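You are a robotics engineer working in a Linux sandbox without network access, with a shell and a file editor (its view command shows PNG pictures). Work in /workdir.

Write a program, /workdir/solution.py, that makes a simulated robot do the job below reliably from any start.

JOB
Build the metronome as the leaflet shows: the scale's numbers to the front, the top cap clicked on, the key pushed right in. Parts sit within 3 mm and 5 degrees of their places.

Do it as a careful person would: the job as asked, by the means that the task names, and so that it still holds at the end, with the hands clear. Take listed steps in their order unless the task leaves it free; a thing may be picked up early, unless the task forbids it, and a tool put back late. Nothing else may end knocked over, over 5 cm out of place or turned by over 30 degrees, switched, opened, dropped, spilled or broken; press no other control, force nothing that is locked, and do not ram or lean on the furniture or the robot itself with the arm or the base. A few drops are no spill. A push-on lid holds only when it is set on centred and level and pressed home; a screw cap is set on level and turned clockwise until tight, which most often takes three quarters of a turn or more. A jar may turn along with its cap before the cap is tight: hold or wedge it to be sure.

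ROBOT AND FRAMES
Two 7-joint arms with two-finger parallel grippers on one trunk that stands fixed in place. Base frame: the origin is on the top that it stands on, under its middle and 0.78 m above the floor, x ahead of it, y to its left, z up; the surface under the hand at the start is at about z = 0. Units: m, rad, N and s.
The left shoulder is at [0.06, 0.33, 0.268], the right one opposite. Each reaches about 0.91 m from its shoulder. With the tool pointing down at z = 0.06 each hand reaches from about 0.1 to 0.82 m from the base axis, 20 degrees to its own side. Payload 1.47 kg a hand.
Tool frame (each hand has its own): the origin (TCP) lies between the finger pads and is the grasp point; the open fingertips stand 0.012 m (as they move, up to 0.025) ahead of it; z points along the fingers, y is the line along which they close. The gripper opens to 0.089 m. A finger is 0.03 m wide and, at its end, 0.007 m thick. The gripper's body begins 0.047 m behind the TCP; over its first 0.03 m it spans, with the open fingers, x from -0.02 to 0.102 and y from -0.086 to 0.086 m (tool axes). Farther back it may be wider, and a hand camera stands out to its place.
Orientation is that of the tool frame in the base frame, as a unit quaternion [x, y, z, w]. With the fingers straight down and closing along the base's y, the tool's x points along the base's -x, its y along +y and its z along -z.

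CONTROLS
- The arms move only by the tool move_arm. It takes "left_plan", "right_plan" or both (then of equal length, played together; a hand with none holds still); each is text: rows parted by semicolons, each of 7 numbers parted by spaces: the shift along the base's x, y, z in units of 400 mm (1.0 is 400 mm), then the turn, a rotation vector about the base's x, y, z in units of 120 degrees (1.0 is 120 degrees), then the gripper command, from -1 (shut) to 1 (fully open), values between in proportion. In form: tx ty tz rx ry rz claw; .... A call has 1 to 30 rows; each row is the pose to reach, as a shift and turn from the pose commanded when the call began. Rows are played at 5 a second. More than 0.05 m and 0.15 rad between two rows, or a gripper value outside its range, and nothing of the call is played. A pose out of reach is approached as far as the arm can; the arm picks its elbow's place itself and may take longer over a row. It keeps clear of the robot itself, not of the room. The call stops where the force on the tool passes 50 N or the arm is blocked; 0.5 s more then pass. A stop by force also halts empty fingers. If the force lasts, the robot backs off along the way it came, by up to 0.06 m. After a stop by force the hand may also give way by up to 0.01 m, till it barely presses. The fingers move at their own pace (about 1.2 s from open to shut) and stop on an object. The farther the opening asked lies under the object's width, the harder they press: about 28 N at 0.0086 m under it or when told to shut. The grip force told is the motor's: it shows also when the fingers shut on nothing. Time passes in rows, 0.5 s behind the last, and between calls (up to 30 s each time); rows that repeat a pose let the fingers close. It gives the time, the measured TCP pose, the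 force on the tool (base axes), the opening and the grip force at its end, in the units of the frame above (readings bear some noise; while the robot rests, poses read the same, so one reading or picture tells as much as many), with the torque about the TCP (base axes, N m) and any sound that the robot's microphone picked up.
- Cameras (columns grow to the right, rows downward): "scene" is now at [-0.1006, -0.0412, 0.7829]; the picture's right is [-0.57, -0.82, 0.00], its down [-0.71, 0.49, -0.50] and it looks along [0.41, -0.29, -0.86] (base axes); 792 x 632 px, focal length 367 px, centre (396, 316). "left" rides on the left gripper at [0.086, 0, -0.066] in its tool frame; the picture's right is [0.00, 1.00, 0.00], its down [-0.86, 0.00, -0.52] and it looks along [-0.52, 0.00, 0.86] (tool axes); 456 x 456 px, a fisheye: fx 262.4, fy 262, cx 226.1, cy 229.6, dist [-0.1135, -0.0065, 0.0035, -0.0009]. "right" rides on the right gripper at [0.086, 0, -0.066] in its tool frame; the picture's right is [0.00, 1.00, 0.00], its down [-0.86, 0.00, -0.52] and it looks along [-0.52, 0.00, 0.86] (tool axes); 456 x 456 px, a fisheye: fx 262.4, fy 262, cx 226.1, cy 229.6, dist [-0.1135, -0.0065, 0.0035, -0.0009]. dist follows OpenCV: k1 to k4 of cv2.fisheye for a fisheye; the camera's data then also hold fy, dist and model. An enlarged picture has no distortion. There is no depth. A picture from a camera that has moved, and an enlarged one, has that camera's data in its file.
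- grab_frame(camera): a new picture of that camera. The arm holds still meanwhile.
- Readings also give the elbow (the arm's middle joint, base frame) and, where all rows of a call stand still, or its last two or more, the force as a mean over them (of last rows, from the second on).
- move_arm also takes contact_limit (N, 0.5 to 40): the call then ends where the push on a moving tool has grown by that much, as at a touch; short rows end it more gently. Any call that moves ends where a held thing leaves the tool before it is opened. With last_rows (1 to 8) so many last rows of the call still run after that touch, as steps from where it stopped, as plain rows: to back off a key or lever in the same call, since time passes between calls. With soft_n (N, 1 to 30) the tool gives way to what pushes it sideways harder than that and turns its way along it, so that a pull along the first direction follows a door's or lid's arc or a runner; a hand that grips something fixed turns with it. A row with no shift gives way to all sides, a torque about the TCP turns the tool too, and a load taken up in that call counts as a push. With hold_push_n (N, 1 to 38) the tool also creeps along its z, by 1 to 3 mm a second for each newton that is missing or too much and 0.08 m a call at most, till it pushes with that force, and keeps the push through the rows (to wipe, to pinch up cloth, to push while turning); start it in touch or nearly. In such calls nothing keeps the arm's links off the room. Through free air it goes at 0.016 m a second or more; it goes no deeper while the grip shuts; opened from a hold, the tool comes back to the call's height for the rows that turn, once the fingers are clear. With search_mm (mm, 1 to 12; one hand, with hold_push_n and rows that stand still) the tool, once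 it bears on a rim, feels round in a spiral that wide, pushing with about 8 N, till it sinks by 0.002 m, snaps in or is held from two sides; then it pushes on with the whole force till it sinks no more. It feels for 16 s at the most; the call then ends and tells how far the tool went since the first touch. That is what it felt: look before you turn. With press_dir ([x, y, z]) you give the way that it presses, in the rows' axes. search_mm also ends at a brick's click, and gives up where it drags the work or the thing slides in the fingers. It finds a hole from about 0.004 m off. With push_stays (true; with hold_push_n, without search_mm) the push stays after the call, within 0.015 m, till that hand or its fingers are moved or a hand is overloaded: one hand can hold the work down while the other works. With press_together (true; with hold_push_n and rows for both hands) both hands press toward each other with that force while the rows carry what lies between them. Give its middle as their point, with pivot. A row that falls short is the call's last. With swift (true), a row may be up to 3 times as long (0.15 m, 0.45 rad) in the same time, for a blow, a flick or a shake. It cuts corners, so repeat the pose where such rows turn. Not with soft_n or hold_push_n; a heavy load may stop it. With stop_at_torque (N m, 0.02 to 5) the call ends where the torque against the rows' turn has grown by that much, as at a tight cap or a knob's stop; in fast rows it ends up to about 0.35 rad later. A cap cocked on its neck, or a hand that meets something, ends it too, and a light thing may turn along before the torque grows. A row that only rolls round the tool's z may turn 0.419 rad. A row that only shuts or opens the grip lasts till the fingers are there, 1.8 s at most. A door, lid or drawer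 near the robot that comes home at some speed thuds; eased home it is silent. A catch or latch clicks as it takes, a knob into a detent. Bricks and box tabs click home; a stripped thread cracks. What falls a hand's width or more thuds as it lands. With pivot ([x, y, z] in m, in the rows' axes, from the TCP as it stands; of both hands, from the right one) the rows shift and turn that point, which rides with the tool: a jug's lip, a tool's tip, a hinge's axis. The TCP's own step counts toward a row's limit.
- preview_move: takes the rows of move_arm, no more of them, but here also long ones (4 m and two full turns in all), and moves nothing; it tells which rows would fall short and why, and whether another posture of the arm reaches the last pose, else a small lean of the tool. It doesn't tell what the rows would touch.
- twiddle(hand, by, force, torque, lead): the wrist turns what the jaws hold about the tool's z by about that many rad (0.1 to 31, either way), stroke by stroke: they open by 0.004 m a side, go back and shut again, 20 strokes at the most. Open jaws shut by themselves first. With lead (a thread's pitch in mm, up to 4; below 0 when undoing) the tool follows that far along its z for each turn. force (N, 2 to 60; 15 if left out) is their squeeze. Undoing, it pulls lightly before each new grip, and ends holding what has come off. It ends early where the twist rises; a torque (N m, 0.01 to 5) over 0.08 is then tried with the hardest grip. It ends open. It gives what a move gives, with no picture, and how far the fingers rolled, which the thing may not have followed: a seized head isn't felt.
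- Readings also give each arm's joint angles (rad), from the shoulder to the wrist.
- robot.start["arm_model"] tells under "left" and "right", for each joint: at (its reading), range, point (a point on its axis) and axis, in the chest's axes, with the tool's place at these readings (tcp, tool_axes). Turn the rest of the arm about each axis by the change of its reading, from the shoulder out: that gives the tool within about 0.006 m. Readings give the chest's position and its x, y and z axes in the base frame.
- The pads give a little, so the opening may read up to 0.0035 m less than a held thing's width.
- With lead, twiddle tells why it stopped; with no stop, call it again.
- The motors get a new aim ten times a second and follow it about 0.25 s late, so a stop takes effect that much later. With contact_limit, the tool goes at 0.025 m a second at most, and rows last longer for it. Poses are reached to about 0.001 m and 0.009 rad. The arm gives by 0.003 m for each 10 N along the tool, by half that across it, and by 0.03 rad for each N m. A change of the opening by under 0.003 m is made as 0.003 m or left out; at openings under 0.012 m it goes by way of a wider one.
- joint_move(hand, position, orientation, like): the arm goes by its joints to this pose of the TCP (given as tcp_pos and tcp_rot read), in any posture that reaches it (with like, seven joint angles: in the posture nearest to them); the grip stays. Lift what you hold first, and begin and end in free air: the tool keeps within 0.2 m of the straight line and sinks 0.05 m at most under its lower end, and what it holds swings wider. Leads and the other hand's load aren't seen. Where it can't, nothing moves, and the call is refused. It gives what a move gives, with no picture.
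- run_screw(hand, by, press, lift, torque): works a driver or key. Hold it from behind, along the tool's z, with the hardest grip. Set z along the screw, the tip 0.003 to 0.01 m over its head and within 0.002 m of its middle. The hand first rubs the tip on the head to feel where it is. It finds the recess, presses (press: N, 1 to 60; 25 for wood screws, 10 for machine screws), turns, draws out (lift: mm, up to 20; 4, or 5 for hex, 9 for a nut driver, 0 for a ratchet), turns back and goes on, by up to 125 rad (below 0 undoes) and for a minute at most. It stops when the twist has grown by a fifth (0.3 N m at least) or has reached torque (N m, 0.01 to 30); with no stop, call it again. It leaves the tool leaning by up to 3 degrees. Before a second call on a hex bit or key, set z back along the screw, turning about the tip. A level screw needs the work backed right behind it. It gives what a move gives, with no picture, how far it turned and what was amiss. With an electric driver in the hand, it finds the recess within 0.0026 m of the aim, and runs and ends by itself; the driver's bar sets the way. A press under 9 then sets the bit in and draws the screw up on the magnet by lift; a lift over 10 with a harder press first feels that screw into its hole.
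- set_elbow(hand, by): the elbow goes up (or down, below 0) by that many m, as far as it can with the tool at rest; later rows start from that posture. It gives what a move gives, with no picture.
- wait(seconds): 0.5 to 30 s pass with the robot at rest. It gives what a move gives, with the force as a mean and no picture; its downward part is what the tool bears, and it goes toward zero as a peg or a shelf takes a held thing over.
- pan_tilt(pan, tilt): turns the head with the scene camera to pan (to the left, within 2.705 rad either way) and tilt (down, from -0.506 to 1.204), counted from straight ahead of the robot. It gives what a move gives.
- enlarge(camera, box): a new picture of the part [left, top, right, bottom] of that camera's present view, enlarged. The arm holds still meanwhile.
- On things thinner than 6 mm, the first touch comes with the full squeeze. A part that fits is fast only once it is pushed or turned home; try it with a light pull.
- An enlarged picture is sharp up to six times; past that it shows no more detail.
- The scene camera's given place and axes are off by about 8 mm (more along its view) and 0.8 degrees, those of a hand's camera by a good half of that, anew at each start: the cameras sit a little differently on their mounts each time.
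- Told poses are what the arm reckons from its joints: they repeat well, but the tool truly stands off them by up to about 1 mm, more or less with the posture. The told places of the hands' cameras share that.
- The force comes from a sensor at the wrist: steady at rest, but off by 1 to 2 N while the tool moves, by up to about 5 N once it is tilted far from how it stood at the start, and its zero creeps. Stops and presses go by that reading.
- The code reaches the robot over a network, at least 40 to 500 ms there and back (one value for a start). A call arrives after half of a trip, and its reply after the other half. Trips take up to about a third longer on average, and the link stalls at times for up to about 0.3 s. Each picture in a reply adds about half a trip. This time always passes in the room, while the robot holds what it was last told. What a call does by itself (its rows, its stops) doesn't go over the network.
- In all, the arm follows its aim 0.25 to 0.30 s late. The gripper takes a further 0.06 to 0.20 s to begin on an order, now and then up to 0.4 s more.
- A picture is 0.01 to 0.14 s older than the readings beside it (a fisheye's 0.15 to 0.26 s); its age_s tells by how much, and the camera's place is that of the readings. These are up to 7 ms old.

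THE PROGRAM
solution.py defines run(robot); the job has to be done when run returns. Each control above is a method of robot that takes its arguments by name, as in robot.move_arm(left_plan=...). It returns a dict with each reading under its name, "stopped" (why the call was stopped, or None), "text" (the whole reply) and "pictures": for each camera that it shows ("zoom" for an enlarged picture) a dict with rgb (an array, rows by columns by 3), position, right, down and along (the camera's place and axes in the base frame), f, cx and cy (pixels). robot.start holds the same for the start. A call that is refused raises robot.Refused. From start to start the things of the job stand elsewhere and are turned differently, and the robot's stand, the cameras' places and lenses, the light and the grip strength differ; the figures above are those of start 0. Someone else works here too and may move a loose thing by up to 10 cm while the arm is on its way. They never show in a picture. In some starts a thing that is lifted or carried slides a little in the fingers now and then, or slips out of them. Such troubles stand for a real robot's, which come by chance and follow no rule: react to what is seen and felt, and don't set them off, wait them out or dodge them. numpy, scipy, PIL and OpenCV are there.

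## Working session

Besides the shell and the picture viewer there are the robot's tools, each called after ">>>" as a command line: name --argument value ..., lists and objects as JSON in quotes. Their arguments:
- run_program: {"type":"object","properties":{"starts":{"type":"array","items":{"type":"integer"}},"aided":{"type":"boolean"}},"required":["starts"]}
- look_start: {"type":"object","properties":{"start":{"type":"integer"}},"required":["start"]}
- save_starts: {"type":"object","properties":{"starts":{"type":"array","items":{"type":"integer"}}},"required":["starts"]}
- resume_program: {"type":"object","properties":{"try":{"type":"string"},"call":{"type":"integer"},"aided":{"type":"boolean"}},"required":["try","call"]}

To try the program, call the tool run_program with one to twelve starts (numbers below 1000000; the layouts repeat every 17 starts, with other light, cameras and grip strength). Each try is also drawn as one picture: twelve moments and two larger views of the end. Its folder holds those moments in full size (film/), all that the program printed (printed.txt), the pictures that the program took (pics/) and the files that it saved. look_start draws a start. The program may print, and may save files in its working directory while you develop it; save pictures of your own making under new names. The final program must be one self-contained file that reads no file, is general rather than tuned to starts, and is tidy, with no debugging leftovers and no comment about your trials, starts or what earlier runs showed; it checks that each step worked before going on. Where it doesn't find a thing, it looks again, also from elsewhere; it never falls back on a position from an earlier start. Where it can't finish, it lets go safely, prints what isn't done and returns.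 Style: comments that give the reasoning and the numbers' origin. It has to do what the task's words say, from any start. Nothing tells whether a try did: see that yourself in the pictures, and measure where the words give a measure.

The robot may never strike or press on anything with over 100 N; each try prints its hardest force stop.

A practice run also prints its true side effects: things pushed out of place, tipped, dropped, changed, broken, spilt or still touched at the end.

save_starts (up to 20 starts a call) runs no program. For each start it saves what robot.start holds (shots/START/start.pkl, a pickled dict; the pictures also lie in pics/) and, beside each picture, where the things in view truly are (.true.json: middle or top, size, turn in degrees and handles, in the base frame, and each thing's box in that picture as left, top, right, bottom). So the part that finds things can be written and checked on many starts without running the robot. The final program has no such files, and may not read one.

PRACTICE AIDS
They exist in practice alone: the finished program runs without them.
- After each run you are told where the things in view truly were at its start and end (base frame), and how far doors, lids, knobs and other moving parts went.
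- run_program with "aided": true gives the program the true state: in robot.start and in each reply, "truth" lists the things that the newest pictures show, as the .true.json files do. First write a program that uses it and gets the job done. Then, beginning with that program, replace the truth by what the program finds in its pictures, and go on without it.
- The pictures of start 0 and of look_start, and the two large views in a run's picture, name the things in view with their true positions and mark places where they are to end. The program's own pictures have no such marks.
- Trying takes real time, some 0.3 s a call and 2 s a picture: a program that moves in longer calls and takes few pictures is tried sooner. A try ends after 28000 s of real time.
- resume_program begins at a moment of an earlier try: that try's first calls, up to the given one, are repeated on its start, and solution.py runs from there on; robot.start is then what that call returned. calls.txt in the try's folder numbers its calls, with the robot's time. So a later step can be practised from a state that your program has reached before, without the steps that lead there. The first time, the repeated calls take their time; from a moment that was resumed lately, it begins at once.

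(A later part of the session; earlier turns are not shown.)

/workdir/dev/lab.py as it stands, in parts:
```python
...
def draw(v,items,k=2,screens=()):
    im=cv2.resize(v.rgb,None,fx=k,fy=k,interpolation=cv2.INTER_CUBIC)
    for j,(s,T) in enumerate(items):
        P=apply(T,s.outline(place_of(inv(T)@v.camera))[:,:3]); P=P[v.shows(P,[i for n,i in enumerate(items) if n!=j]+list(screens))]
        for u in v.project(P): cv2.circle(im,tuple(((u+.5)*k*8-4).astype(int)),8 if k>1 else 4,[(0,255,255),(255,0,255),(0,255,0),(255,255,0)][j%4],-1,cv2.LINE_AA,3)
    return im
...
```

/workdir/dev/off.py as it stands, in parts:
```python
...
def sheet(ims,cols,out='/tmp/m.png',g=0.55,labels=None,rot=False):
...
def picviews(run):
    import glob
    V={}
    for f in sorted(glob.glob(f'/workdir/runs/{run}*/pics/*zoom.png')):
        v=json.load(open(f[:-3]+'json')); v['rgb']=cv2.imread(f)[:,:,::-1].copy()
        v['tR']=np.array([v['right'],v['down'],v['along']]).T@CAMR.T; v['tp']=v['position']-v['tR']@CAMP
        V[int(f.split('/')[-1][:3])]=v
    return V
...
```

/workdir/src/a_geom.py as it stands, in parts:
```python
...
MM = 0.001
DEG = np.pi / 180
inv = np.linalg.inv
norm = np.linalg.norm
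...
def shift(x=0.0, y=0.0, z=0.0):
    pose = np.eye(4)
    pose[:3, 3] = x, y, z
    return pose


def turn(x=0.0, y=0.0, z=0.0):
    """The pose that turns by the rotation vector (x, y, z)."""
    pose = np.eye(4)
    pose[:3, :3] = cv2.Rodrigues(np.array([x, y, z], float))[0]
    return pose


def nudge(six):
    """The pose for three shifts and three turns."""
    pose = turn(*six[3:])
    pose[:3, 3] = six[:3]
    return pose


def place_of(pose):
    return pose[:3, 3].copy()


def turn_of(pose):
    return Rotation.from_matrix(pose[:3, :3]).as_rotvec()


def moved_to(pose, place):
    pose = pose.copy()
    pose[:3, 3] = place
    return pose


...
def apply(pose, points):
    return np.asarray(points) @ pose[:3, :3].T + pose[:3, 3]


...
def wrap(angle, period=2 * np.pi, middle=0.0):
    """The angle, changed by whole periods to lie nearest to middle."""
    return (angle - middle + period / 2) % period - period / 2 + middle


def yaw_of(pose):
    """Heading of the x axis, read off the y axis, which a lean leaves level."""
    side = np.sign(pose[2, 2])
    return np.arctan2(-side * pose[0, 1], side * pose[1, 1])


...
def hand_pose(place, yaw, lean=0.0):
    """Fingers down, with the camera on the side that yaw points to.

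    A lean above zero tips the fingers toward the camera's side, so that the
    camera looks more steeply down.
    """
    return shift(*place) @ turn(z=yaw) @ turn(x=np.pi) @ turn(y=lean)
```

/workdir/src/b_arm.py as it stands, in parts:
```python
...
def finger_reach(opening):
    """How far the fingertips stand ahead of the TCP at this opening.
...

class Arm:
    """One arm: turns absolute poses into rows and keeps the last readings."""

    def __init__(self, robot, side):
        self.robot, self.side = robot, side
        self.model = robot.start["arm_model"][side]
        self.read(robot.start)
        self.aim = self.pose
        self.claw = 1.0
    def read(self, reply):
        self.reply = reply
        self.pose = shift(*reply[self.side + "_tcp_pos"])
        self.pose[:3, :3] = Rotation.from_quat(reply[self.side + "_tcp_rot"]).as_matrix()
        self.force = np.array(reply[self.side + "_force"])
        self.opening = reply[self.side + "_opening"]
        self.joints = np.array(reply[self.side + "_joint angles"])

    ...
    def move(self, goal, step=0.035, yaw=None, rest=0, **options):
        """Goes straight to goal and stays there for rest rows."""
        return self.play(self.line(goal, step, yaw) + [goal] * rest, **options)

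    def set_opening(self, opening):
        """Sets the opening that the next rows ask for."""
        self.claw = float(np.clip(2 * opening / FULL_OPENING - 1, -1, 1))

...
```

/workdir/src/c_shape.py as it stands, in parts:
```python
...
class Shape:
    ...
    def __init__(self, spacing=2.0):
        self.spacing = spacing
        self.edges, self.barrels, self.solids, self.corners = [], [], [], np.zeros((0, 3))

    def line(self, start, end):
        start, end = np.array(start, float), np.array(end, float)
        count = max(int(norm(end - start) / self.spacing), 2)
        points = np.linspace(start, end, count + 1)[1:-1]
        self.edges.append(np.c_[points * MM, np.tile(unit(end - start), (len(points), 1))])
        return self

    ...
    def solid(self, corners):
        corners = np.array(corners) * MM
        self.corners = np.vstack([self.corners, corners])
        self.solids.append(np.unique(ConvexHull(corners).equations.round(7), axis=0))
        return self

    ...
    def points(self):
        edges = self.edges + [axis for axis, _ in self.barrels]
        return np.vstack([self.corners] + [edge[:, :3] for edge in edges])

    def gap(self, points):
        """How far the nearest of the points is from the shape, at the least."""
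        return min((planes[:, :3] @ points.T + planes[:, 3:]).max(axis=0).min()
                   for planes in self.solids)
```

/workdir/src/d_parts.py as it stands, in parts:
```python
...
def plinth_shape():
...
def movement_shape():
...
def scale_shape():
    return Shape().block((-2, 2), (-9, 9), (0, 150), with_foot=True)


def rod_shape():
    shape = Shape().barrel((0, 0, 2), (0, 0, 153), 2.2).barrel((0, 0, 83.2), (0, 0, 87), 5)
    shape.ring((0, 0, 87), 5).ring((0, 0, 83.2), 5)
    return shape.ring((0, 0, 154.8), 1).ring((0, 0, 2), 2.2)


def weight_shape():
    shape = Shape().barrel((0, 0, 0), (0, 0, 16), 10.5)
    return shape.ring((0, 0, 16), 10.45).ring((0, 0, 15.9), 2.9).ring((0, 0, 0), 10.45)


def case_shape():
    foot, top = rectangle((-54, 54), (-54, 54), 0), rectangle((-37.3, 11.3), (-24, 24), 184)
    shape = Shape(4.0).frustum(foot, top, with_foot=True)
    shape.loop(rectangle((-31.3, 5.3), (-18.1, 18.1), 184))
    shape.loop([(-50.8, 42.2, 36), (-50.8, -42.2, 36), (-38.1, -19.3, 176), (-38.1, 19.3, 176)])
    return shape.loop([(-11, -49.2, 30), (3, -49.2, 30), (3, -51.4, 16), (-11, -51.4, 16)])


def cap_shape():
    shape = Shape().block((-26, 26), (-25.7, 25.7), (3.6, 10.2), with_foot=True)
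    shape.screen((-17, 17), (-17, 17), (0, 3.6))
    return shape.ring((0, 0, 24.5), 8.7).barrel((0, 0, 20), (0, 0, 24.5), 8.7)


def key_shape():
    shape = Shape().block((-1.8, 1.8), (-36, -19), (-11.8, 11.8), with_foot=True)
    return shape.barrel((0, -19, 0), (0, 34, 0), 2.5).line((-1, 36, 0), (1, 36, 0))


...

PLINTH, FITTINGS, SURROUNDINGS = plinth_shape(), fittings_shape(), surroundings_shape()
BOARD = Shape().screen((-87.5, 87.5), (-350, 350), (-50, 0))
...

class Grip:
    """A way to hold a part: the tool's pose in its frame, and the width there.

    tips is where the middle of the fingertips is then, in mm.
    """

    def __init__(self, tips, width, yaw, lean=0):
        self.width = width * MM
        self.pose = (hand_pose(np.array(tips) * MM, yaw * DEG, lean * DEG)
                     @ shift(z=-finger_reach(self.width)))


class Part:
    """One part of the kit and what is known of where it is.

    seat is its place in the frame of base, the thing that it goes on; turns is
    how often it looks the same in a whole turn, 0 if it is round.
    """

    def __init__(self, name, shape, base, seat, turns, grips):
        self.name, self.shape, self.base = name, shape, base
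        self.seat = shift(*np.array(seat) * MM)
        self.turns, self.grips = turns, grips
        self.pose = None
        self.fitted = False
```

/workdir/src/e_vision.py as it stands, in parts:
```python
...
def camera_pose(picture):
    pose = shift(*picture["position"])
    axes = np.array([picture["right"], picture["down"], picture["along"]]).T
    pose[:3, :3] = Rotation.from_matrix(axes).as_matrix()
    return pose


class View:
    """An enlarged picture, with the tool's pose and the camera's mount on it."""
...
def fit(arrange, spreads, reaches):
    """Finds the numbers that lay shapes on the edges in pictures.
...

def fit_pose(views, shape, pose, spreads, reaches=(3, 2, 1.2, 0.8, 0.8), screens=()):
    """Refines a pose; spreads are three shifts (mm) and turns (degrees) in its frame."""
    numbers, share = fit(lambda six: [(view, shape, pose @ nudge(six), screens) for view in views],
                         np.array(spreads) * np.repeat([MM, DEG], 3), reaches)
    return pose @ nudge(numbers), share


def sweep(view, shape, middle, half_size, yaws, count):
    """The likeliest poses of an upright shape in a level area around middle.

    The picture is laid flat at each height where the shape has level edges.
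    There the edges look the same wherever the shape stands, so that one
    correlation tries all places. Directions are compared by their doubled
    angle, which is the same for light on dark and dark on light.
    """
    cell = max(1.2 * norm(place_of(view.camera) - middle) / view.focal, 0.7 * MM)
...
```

View /tmp/m.png

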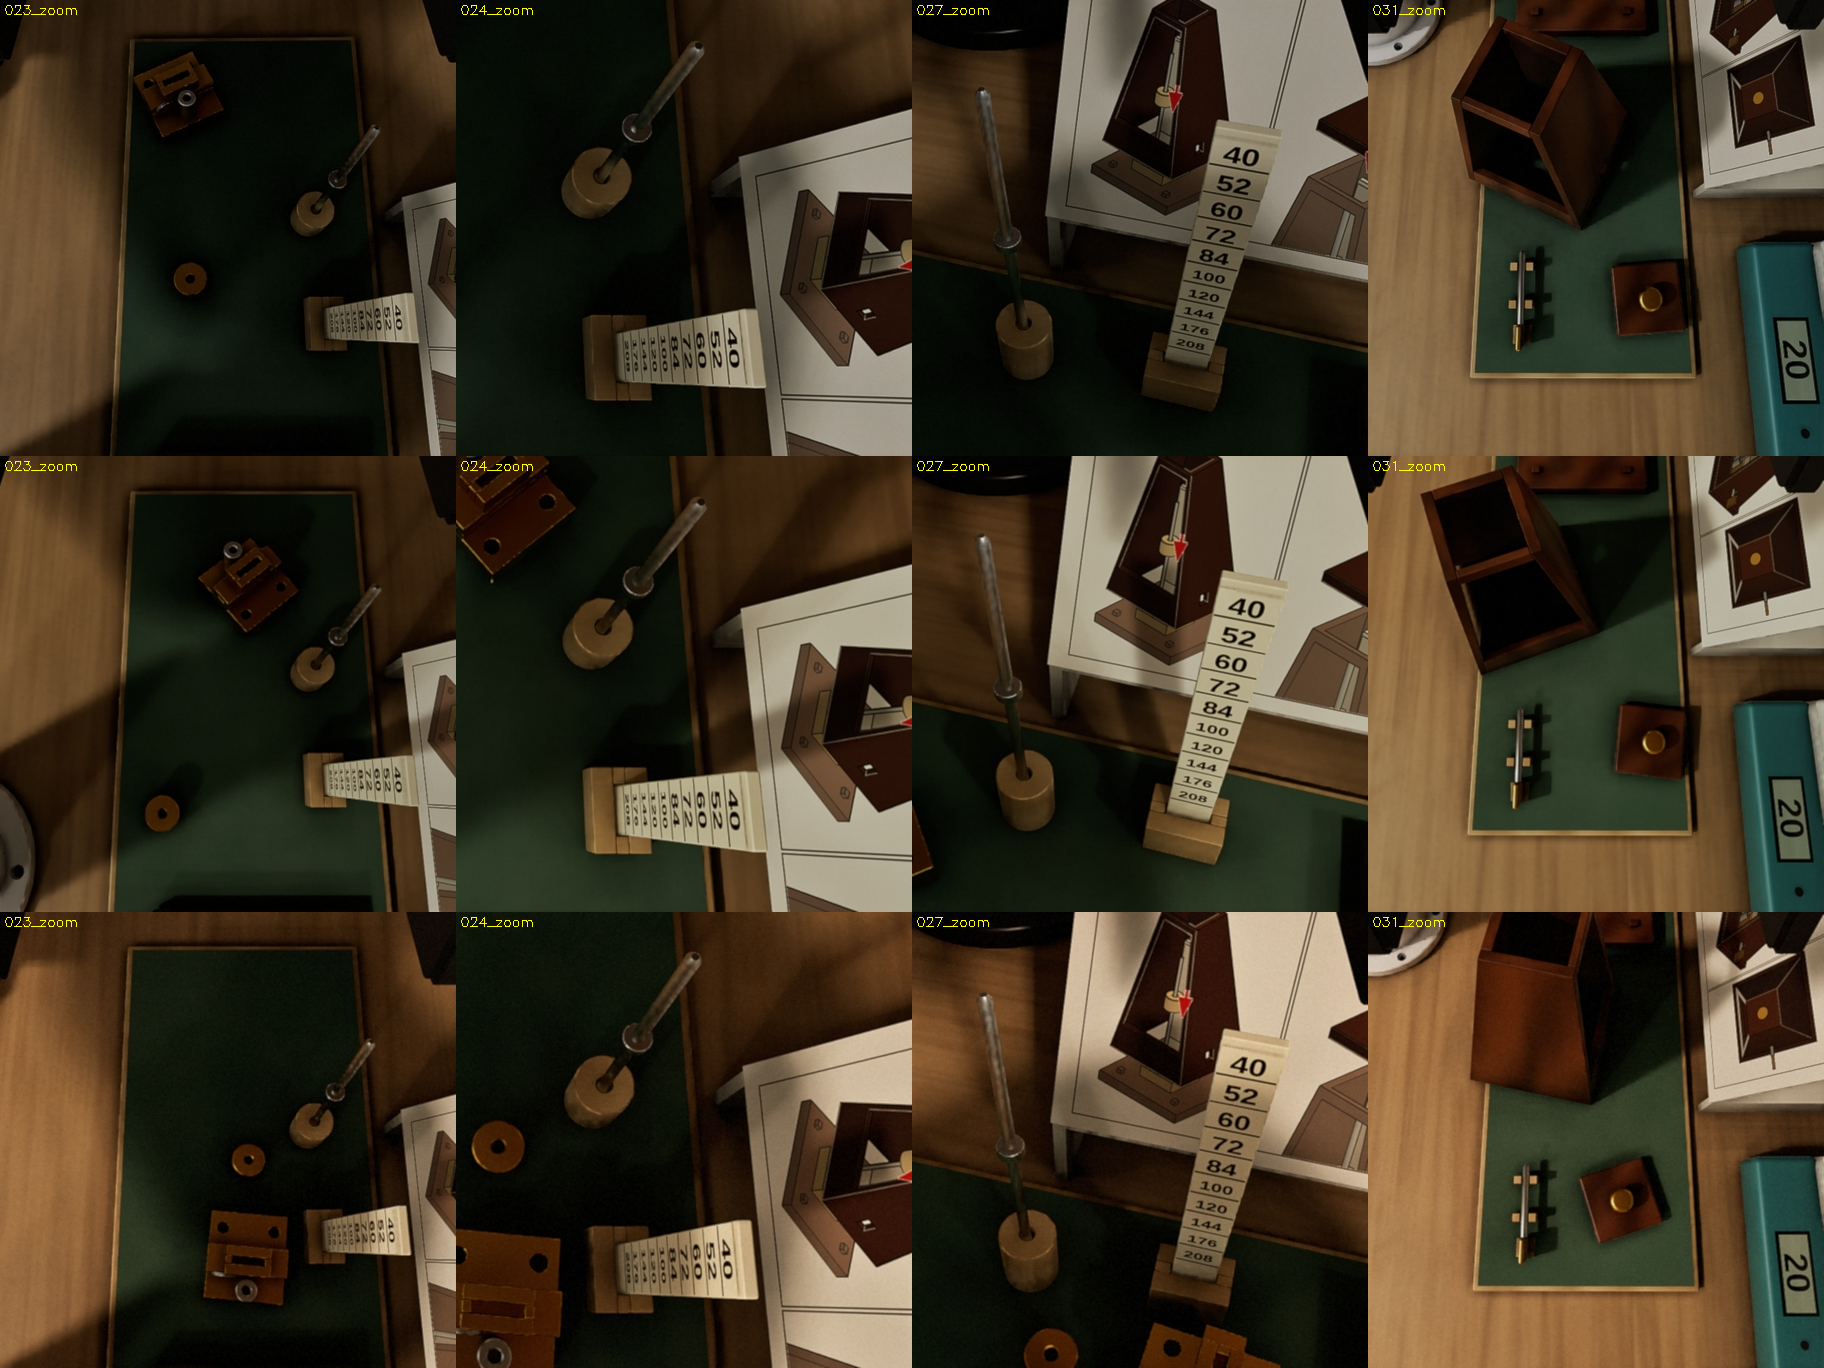

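```bash
cd /workdir && cat > /tmp/t.py <<'E'
import json,glob
import numpy as np
N=['clockwork movement','sliding weight','pyramid case','top cap','tempo scale','pendulum rod','winding key']
for s in range(17):
    T={}
    for f in glob.glob(f'shots/{s}/pics/*.true.json'):
        for t in json.load(open(f))['things']: T[t['name']]=t
    by=round(T['winding key']['centre'][1]+0.291,2)
    print(s,by,' | '.join('%4d %4d %4d'%(T[n]['centre'][0]*1000-259,(T[n]['centre'][1]-by)*1000,(T[n]['yaw']+90+180)%360-180) for n in N))
E
python /tmp/t.py
cat > /tmp/t2.py <<'E'
exec(open('/workdir/dev/lab.py').read())
import time
ims=[]
for s in (0,5,14):
    B,m,told=np.load(f'runs/008_start{s}/cal.npy')
    V={k:View(p,camera_pose(p)@inv(told),m,0.089) for k,p in picviews(f'008_start{s}').items()}
    for k,items in ((23,[(movement_shape(),(0,.21),np.arange(0,360,8)),(weight_shape(),(0,.21),[0])]),(31,[(case_shape(),(0,-.2),np.arange(0,360,5)),(cap_shape(),(0,-.22),np.arange(0,90,6))])):
        v=V[k];D=[]
        for sh,c,yaws in items:
            t=time.time()
            C=sweep(v,sh,apply(B,[*c,0]),(.12,.16),np.array(yaws)*DEG,6); t1=time.time()-t
            R=[fit_pose([v],sh,T,[4,4,.5,.3,.3,5]) for T in C]
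            print(s,'%.1f %.1f'%(t1,time.time()-t),' | '.join('%d %d %d: %.2f'%(*(place_of(inv(B)@T)[:2]*1000),yaw_of(T)/DEG,q) for T,q in R))
            D.append((sh,max(R,key=lambda r:r[1])[0]))
        ims.append(draw(v,D,1))
sheet(ims,3,rot=True,g=.7)
E
python /tmp/t2.py
```

```text
0 -0.31  -48  295  116 |  -38  163 -139 |  -26 -166   65 |   51 -291 -176 |   50  135    0 |   43  207    0 |  -48 -291    0
1 -0.31  -40  290    5 |  -45  145  102 |  -63 -161  130 |   37 -285    0 |   50  135    0 |   43  207    0 |  -48 -291    0
2 -0.36  -39  294  153 |  -34  104  -98 |  -51 -148  -60 |   67 -290   21 |   50  134    0 |   43  207    0 |  -48 -291    0
3 -0.41   10  295  -68 |  -48  228   57 |   -7 -147  -24 |   38 -285    0 |   50  134    0 |   43  206    0 |  -48 -291    0
4 -0.31  -40  288 -113 |   -7  220    9 |   12 -175   -6 |   37 -285    0 |   50  135    0 |   43  207    0 |  -48 -291    0
5 -0.41    2  267  -50 |  -54  114  -98 |  -52 -158  110 |   56 -279  173 |   50  134    0 |   43  206    0 |  -48 -291    0
6 -0.31  -26  134   35 |   26  244 -123 |   13 -175   -6 |   35 -299 -171 |   50  135    0 |   43  207    0 |  -47 -291    0
7 -0.31  -39  125    8 |   53   96  -83 |  -43 -168  170 |   37 -285    0 |   50  135    0 |   43  207    0 |  -48 -291    0
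8 -0.31  -49  109 -101 |  -42  280    8 |  -31 -145  -24 |   21 -296   41 |   50  135    0 |   43  207    0 |  -48 -291    0
9 -0.31   -3  106  -84 |  -62  295 -171 |   13 -175   -6 |   38 -285    0 |   50  135    0 |   43  207    0 |  -47 -291    0
10 -0.31  -39  125    8 |  -62  289   -8 |   11 -129 -179 |   19 -281 -144 |   50  135    0 |   43  207    0 |  -48 -291    0
11 -0.26  -39  125    8 |  -28  219  130 |    5 -136  -87 |   51 -286  137 |   50  135    0 |   43  207    0 |  -48 -291    0
12 -0.31  -59  204 -123 |  -63  280  134 |  -59 -160   -3 |   62 -279 -116 |   50  135    0 |   43  207    0 |  -48 -291    0
13 -0.31  -29  269 -163 |   -1  103   60 |   13 -175   -6 |   38 -285    0 |   50  135    0 |   43  207    0 |  -47 -291    0
14 -0.31   -1  123   84 |    1  183   -8 |  -37 -142  168 |   27 -282   18 |   50  135    0 |   43  207    0 |  -48 -291    0
15 -0.31   -1  263  -69 |    5  110   18 |    6 -153  170 |   38 -285    0 |   50  135    0 |   43  207    0 |  -47 -291    0
16 -0.36    0  106    3 |   19  288  151 |  -27 -181  -96 |   37 -285    0 |   50  134    0 |   43  207    0 |  -48 -291    0
0 1.7 1.8 -48 294 115: 0.65 | -48 295 -63: 0.35 | 85 99 -2: 0.32 | 84 99 177: 0.32 | 86 147 177: 0.33 | -58 314 95: 0.22
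0 0.1 0.1 -38 162 0: 0.76 | 57 135 0: 0.48 | 92 133 0: 0.34 | 47 206 0: 0.33 | 80 133 0: 0.41 | 40 203 0: 0.30
0 2.9 3.0 -25 -166 64: 0.75 | 36 -291 0: 0.22 | 30 -296 -89: 0.17 | 29 -291 -90: 0.19 | 5 -290 -179: 0.21 | -27 -296 -90: 0.19
0 0.3 0.4 51 -291 4: 0.77 | -55 -112 65: 0.39 | 51 -290 90: 0.56 | -54 -318 0: 0.36 | 12 -203 25: 0.44 | 55 -236 3: 0.38
5 1.8 1.8 1 267 -49: 0.54 | 1 267 130: 0.29 | -1 270 129: 0.31 | 85 173 -174: 0.27 | 109 97 0: 0.27 | 6 265 -62: 0.19
5 0.1 0.1 -53 115 0: 0.73 | 57 135 0: 0.49 | 0 243 0: 0.31 | 47 208 0: 0.34 | 23 264 0: 0.32 | 38 203 0: 0.28
5 2.7 2.8 -54 -159 110: 0.72 | -48 -157 110: 0.44 | -44 -184 -68: 0.44 | -31 -296 -89: 0.22 | -61 -176 -160: 0.27 | 34 -291 0: 0.23
5 0.3 0.4 53 -281 84: 0.69 | 53 -280 -5: 0.78 | -57 -318 0: 0.34 | 52 -318 0: 0.30 | 28 -158 23: 0.38 | -70 -196 22: 0.32
14 1.7 1.8 -2 122 84: 0.70 | -2 118 -95: 0.45 | -2 122 -95: 0.35 | 0 153 -96: 0.33 | -1 137 -96: 0.33 | 9 121 85: 0.33
14 0.1 0.1 0 182 0: 0.67 | -16 139 0: 0.45 | 14 136 0: 0.36 | 55 135 0: 0.49 | 88 133 0: 0.37 | 46 207 0: 0.31
14 2.8 2.9 34 -293 0: 0.29 | 38 -293 0: 0.28 | -32 -293 -179: 0.24 | 8 -290 -179: 0.24 | -36 -142 167: 0.71 | 8 -292 -90: 0.19
14 0.3 0.4 27 -282 17: 0.78 | 36 -279 17: 0.50 | -53 -318 0: 0.37 | 56 -318 0: 0.31 | -21 -318 0: 0.29 | -47 -318 0: 0.31
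```

```bash
cd /workdir && python - <<'E'
import re
p='src/d_parts.py'; s=open(p).read()
s=s[:s.index('PLINTH, FITTINGS, SURROUNDINGS =')]
s+='''class Grip:
    """A way to hold a part: the tool's pose in its frame, and the width there.

    tips is where the middle of the fingertips is then, in mm.
    """

    def __init__(self, tips, width, yaw, lean=0):
        self.width = width * MM
        self.pose = (hand_pose(np.array(tips) * MM, yaw * DEG, lean * DEG)
                     @ shift(z=-finger_reach(self.width)))


def spins(count):
    return [turn(z=2 * np.pi * index / count) for index in range(count)]


class Part:
    """One part of the kit and what is known of where it is. Lengths in mm.

    base: the part that it goes on; seat: its place in that part's frame.
    way, depth: the direction in which it goes in, and how far from the mouth.
    nose: its point that meets the mouth first; hover: how far off it is lined up.
    play: how its pose may differ from the seat (three shifts, three turns).
    twins: the turns that leave it looking the same.
    holder: its place on the board, if it comes in a holder.
    """

    def __init__(self, name, shape, base=None, seat=(0, 0, 0), depth=0, grips=(), hover=8,
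                 way=(0, 0, -1), nose=(0, 0, 0), play=(1.5, 1.5, 0.3, 0.2, 0.2, 1),
                 twins=spins(1), holder=None):
        self.name, self.shape, self.base = name, shape, base
        self.seat = shift(*np.array(seat) * MM)
        self.way, self.depth = np.array(way), depth * MM
        self.nose, self.hover = np.array(nose) * MM, hover * MM
        self.grips, self.play, self.twins = grips, play, twins
        self.holder = holder and shift(*np.array(holder) * MM)
        self.pose = None
        self.fitted = base is None

    def goal(self, short=0.0):
        """Its pose when it is that far short of its seat."""
        return self.base.pose @ self.seat @ shift(*-short * self.way)


def make_kit():
    """The parts in the leaflet's order."""
    plinth = Part("plinth", plinth_shape())
    movement = Part(
        "movement", movement_shape(), plinth, seat=(-2, 0, 14), depth=16, nose=(16, 0, 0),
        grips=[Grip((-2, 0, 7), 48, yaw) for yaw in (0, 180)]
        + [Grip((-2, 0, 28), 26, yaw) for yaw in (0, 180)]
        + [Grip((0, 0, 3), 52, yaw) for yaw in (-90, 90)])
    scale = Part(
        "scale", scale_shape(), movement, seat=(-2, 0, 24), depth=14, holder=(47, 134, 0),
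        play=(1.5, 1.5, 0.3, 2, 2, 2), grips=[Grip((0, 0, 112), 4, yaw) for yaw in (-90, 90)])
    rod = Part(
        "rod", rod_shape(), movement, seat=(-18, 0, 12), depth=26, holder=(41, 204, 0),
        play=(1.5, 1.5, 0.3, 2, 2, 0), twins=spins(24), grips=[Grip((-7, 0, 114), 4.5, 180)])
    weight = Part(
        "weight", weight_shape(), rod, seat=(0, 0, 87), depth=68, hover=18,
        twins=spins(24), grips=[Grip((-5, 0, 7), 21, 180)])
    case = Part(
        "case", case_shape(), plinth, seat=(0, 0, 14), depth=176, hover=12,
        play=(2, 2, 0.3, 0.2, 0.2, 2), grips=[Grip((-7, 0, 163), 55, yaw) for yaw in (180, 0)])
    cap = Part(
        "cap", cap_shape(), case, seat=(-13, 0, 181), depth=3, hover=20,
        twins=spins(2), grips=[Grip((0, 0, 12), 18, yaw) for yaw in range(-180, 180, 45)])
    key = Part(
        "key", key_shape(), movement, seat=(-2, -45, 20), depth=15, hover=36, way=(0, 1, 0),
        nose=(0, 36, 0), holder=(-48, -291, 14), play=(1.5, 3, 0.5, 1, 5, 2),
        grips=[Grip((0, -35, -7), 4, -90, -15)])
    return [plinth, movement, scale, rod, weight, case, cap, key]


BOARD_TOP = 8 * MM
'''
open(p,'w').write(s)

p='src/c_shape.py'; s=open(p).read()
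s=s[:s.index('    def gap(self')]+'''    def gap(self, points, enough):
        """How far the nearest of the points is from the shape, up to enough."""
        for planes, (low, high) in zip(self.solids, self.bounds):
            near = points[((points > low - enough) & (points < high + enough)).all(axis=1)]
            if len(near):
                enough = min(enough, (planes[:, :3] @ near.T + planes[:, 3:]).max(axis=0).min())
        return enough
'''
s=s.replace("self.edges, self.barrels, self.solids, self.corners = [], [], [], np.zeros((0, 3))","self.edges, self.barrels, self.solids, self.bounds = [], [], [], []\n        self.corners = np.zeros((0, 3))")
s=s.replace("        self.solids.append(np.unique","        self.bounds.append((corners.min(axis=0), corners.max(axis=0)))\n        self.solids.append(np.unique")
open(p,'w').write(s)

p='src/e_vision.py'; s=open(p).read()
a=s.index('def fit_pose'); b=s.index('def sweep')
s=s[:a]+'''def fit_pose(views, shape, pose, spreads, screens=(), about=None, reaches=(3, 2, 1.2, 0.8, 0.8)):
    """Refines a pose. spreads are three shifts (mm) and three turns (degrees) in
    the frame about, by default the shape's own."""
    about = pose if about is None else about
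    within = inv(about) @ pose
    numbers, share = fit(
        lambda six: [(view, shape, about @ nudge(six) @ within, screens) for view in views],
        np.array(spreads) * np.repeat([MM, DEG], 3), reaches)
    return about @ nudge(numbers) @ within, share


'''+s[b:]
open(p,'w').write(s)

p='src/b_arm.py'; s=open(p).read()
a=s.index('    def line(self'); b=s.index('    def set_opening')
s=s[:a]+'''    def move(self, goal, step=0.035, rest=0, **options):
        """Goes straight to goal and stays there for rest rows."""
        return self.play(rows_between(self.aim, goal, step) + [goal] * rest, **options)

'''+s[b:]
s=s.replace('''class Arm:''','''def rows_between(start, goal, step=0.035, swing=0.0):
    """Evenly spaced poses up to goal. swing tells about how far the yaw changes."""
    swing = wrap(yaw_of(goal) - yaw_of(start), middle=swing)
    tip = turn_of(inv(turn(z=swing) @ start) @ goal)
    way = place_of(goal) - place_of(start)
    # A row may turn by 0.15 rad at the most.
    count = int(np.ceil(max(norm(way) / step, (abs(swing) + norm(tip)) / 0.14, 1)))
    return [moved_to(turn(z=swing * share) @ start @ turn(*tip * share),
                     place_of(start) + way * share)
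            for share in np.arange(1, count + 1) / count]


class Arm:''')
open(p,'w').write(s)
E
python - <<'E'
import pickle,numpy as np
s=pickle.load(open('/workdir/shots/0/start.pkl','rb'))
m=s['arm_model']['right']
for k,v in m.items(): print(k,np.round(v,3).tolist() if not isinstance(v,str) else v)
E
cat runs/008_start0/printed.txt | tail -3 | cut -c1-900; cat dev/e5.py | head -60
```

```text
at [-1.515, -0.254, -0.03, 2.195, -0.01, 1.202, 1.599]
range [[-3.054, 3.054], [-2.025, 2.059], [-3.054, 3.054], [-0.052, 3.159], [-3.054, 3.054], [-1.658, 3.107], [-3.054, 3.054]]
point [[0.06, -0.33, 0.0], [0.06, -0.33, 0.0], [0.056, -0.256, 0.284], [0.057, -0.307, 0.297], [0.067, -0.654, 0.245], [0.067, -0.654, 0.245], [0.069, -0.73, 0.148]]
axis [[0.0, 0.0, 1.0], [0.998, 0.055, 0.0], [-0.014, 0.251, 0.968], [1.0, 0.026, 0.008], [0.027, -0.932, -0.361], [1.0, 0.03, -0.002], [-0.002, 0.0, -1.0]]
[0.69 0.49 0.44 0.77 0.71 0.75 0.68 0.71] miss 1.54 [ 258.77 -311.02    8.44] [-0.13  0.21  0.56] [3.21 2.12 0.41] [-9.19  1.42 -3.72]
{'stopped': None, 'text': "right hand would fall short: row 2 (row 2: the arm would meet the robot's body; short by 0.127 m and 0.0 rad; no clear posture reaches the last pose from here)", 'right hand would fall short': "row 2 (row 2: the arm would meet the robot's body; short by 0.127 m and 0.0 rad; no clear posture reaches the last pose from here)", 'pictures': {}}
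def run(robot):
    np.set_printoptions(precision=2,suppress=True,linewidth=150)
    a=Arm(robot,'right'); l=Arm(robot,'left')
    def go(a,p,yaw,lean=0,**k):
        s=a.move(hand_pose(p,yaw*DEG,lean*DEG),yaw=yaw*DEG,**k)
        if s: print('STOP',s,p)
    def lz(P,h):
        v=apply(inv(l.aim),P)-[0.086,0,-0.066]; z=v@[-.517,0,.856]; w=229.6+262*np.arctan2(v@[-.856,0,-.517],z); u=226+262*np.arctan2(v[1],z)
        robot.enlarge(camera='left',box=[int(u-h),int(w-h),int(u+h),int(w+h)])
    go(l,[0.22,0.05,0.45],-180); go(l,[0.25,0.33,0.45],-180); go(l,[0.25,0.33,0.45],90)
    go(l,[0.2,0.1,0.33],90,-55)
    go(a,[0.2,-0.65,0.3],-86)
    a.set_opening(0.075); go(a,[0.31,-0.601,0.12],-86); go(a,[0.31,-0.601,0.036],-86); a.grip(0); print(a.opening)
    go(a,[0.31,-0.601,0.28],-86); go(a,[0.24,-0.12,0.28],-86); 
    go(l,[0.2,0.0,0.30],90,-58,rest=3); lz(apply(a.aim,[0,0,0.02]),55)
    robot.enlarge(camera='left',box=[76,150,376,450])
    go(a,[0.24,-0.12,0.28],-165,rest=3); lz(apply(a.aim,[0,0,0.02]),55)
    robot.enlarge(camera='left',box=[76,150,376,450])
    go(a,[0.22,-0.10,0.30],-90,-55,rest=3); lz(apply(a.aim,[0,0,0.02]),65)
    go(a,[0.24,-0.12,0.28],-86); go(l,[0.2,0.15,0.33],90,-55)
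    go(a,[0.31,-0.601,0.28],-86); go(a,[0.31,-0.601,0.037],-86); a.grip(0.075); go(a,[0.31,-0.601,0.28],-86)
    a.set_opening(0.045); go(a,[0.211,-0.1,0.22],-64); go(a,[0.211,-0.017,0.15],-64); go(a,[0.211,-0.017,0.061],-64); a.grip(0); print(a.opening)
    go(a,[0.211,-0.017,0.22],-64); go(a,[0.24,-0.12,0.27],-64); go(a,[0.24,-0.12,0.27],10); go(l,[0.2,0.0,0.30],90,-58,rest=3); lz(apply(a.aim,[0,0,0.03]),50)
    go(a,[0.24,-0.12,0.27],-168,rest=3); lz(apply(a.aim,[0,0,0.03]),50)
    robot.enlarge(camera='left',box=[76,150,376,450])
    go(l,[0.2,0.25,0.36],90,-58,rest=3);robot.enlarge(camera='left',box=[106,110,406,410])Traceback (most recent call last):
  File "<stdin>", line 4, in <module>
    return _wrapfunc(a, 'round', decimals=decimals, out=out)
    return _wrapit(obj, method, *args, **kwds)
    result = getattr(arr, method)(*args, **kwds)
numpy._core._exceptions._UFuncOutputCastingError: Cannot cast ufunc 'multiply' output from dtype('float64') to dtype('bool') with casting rule 'same_kind'
```

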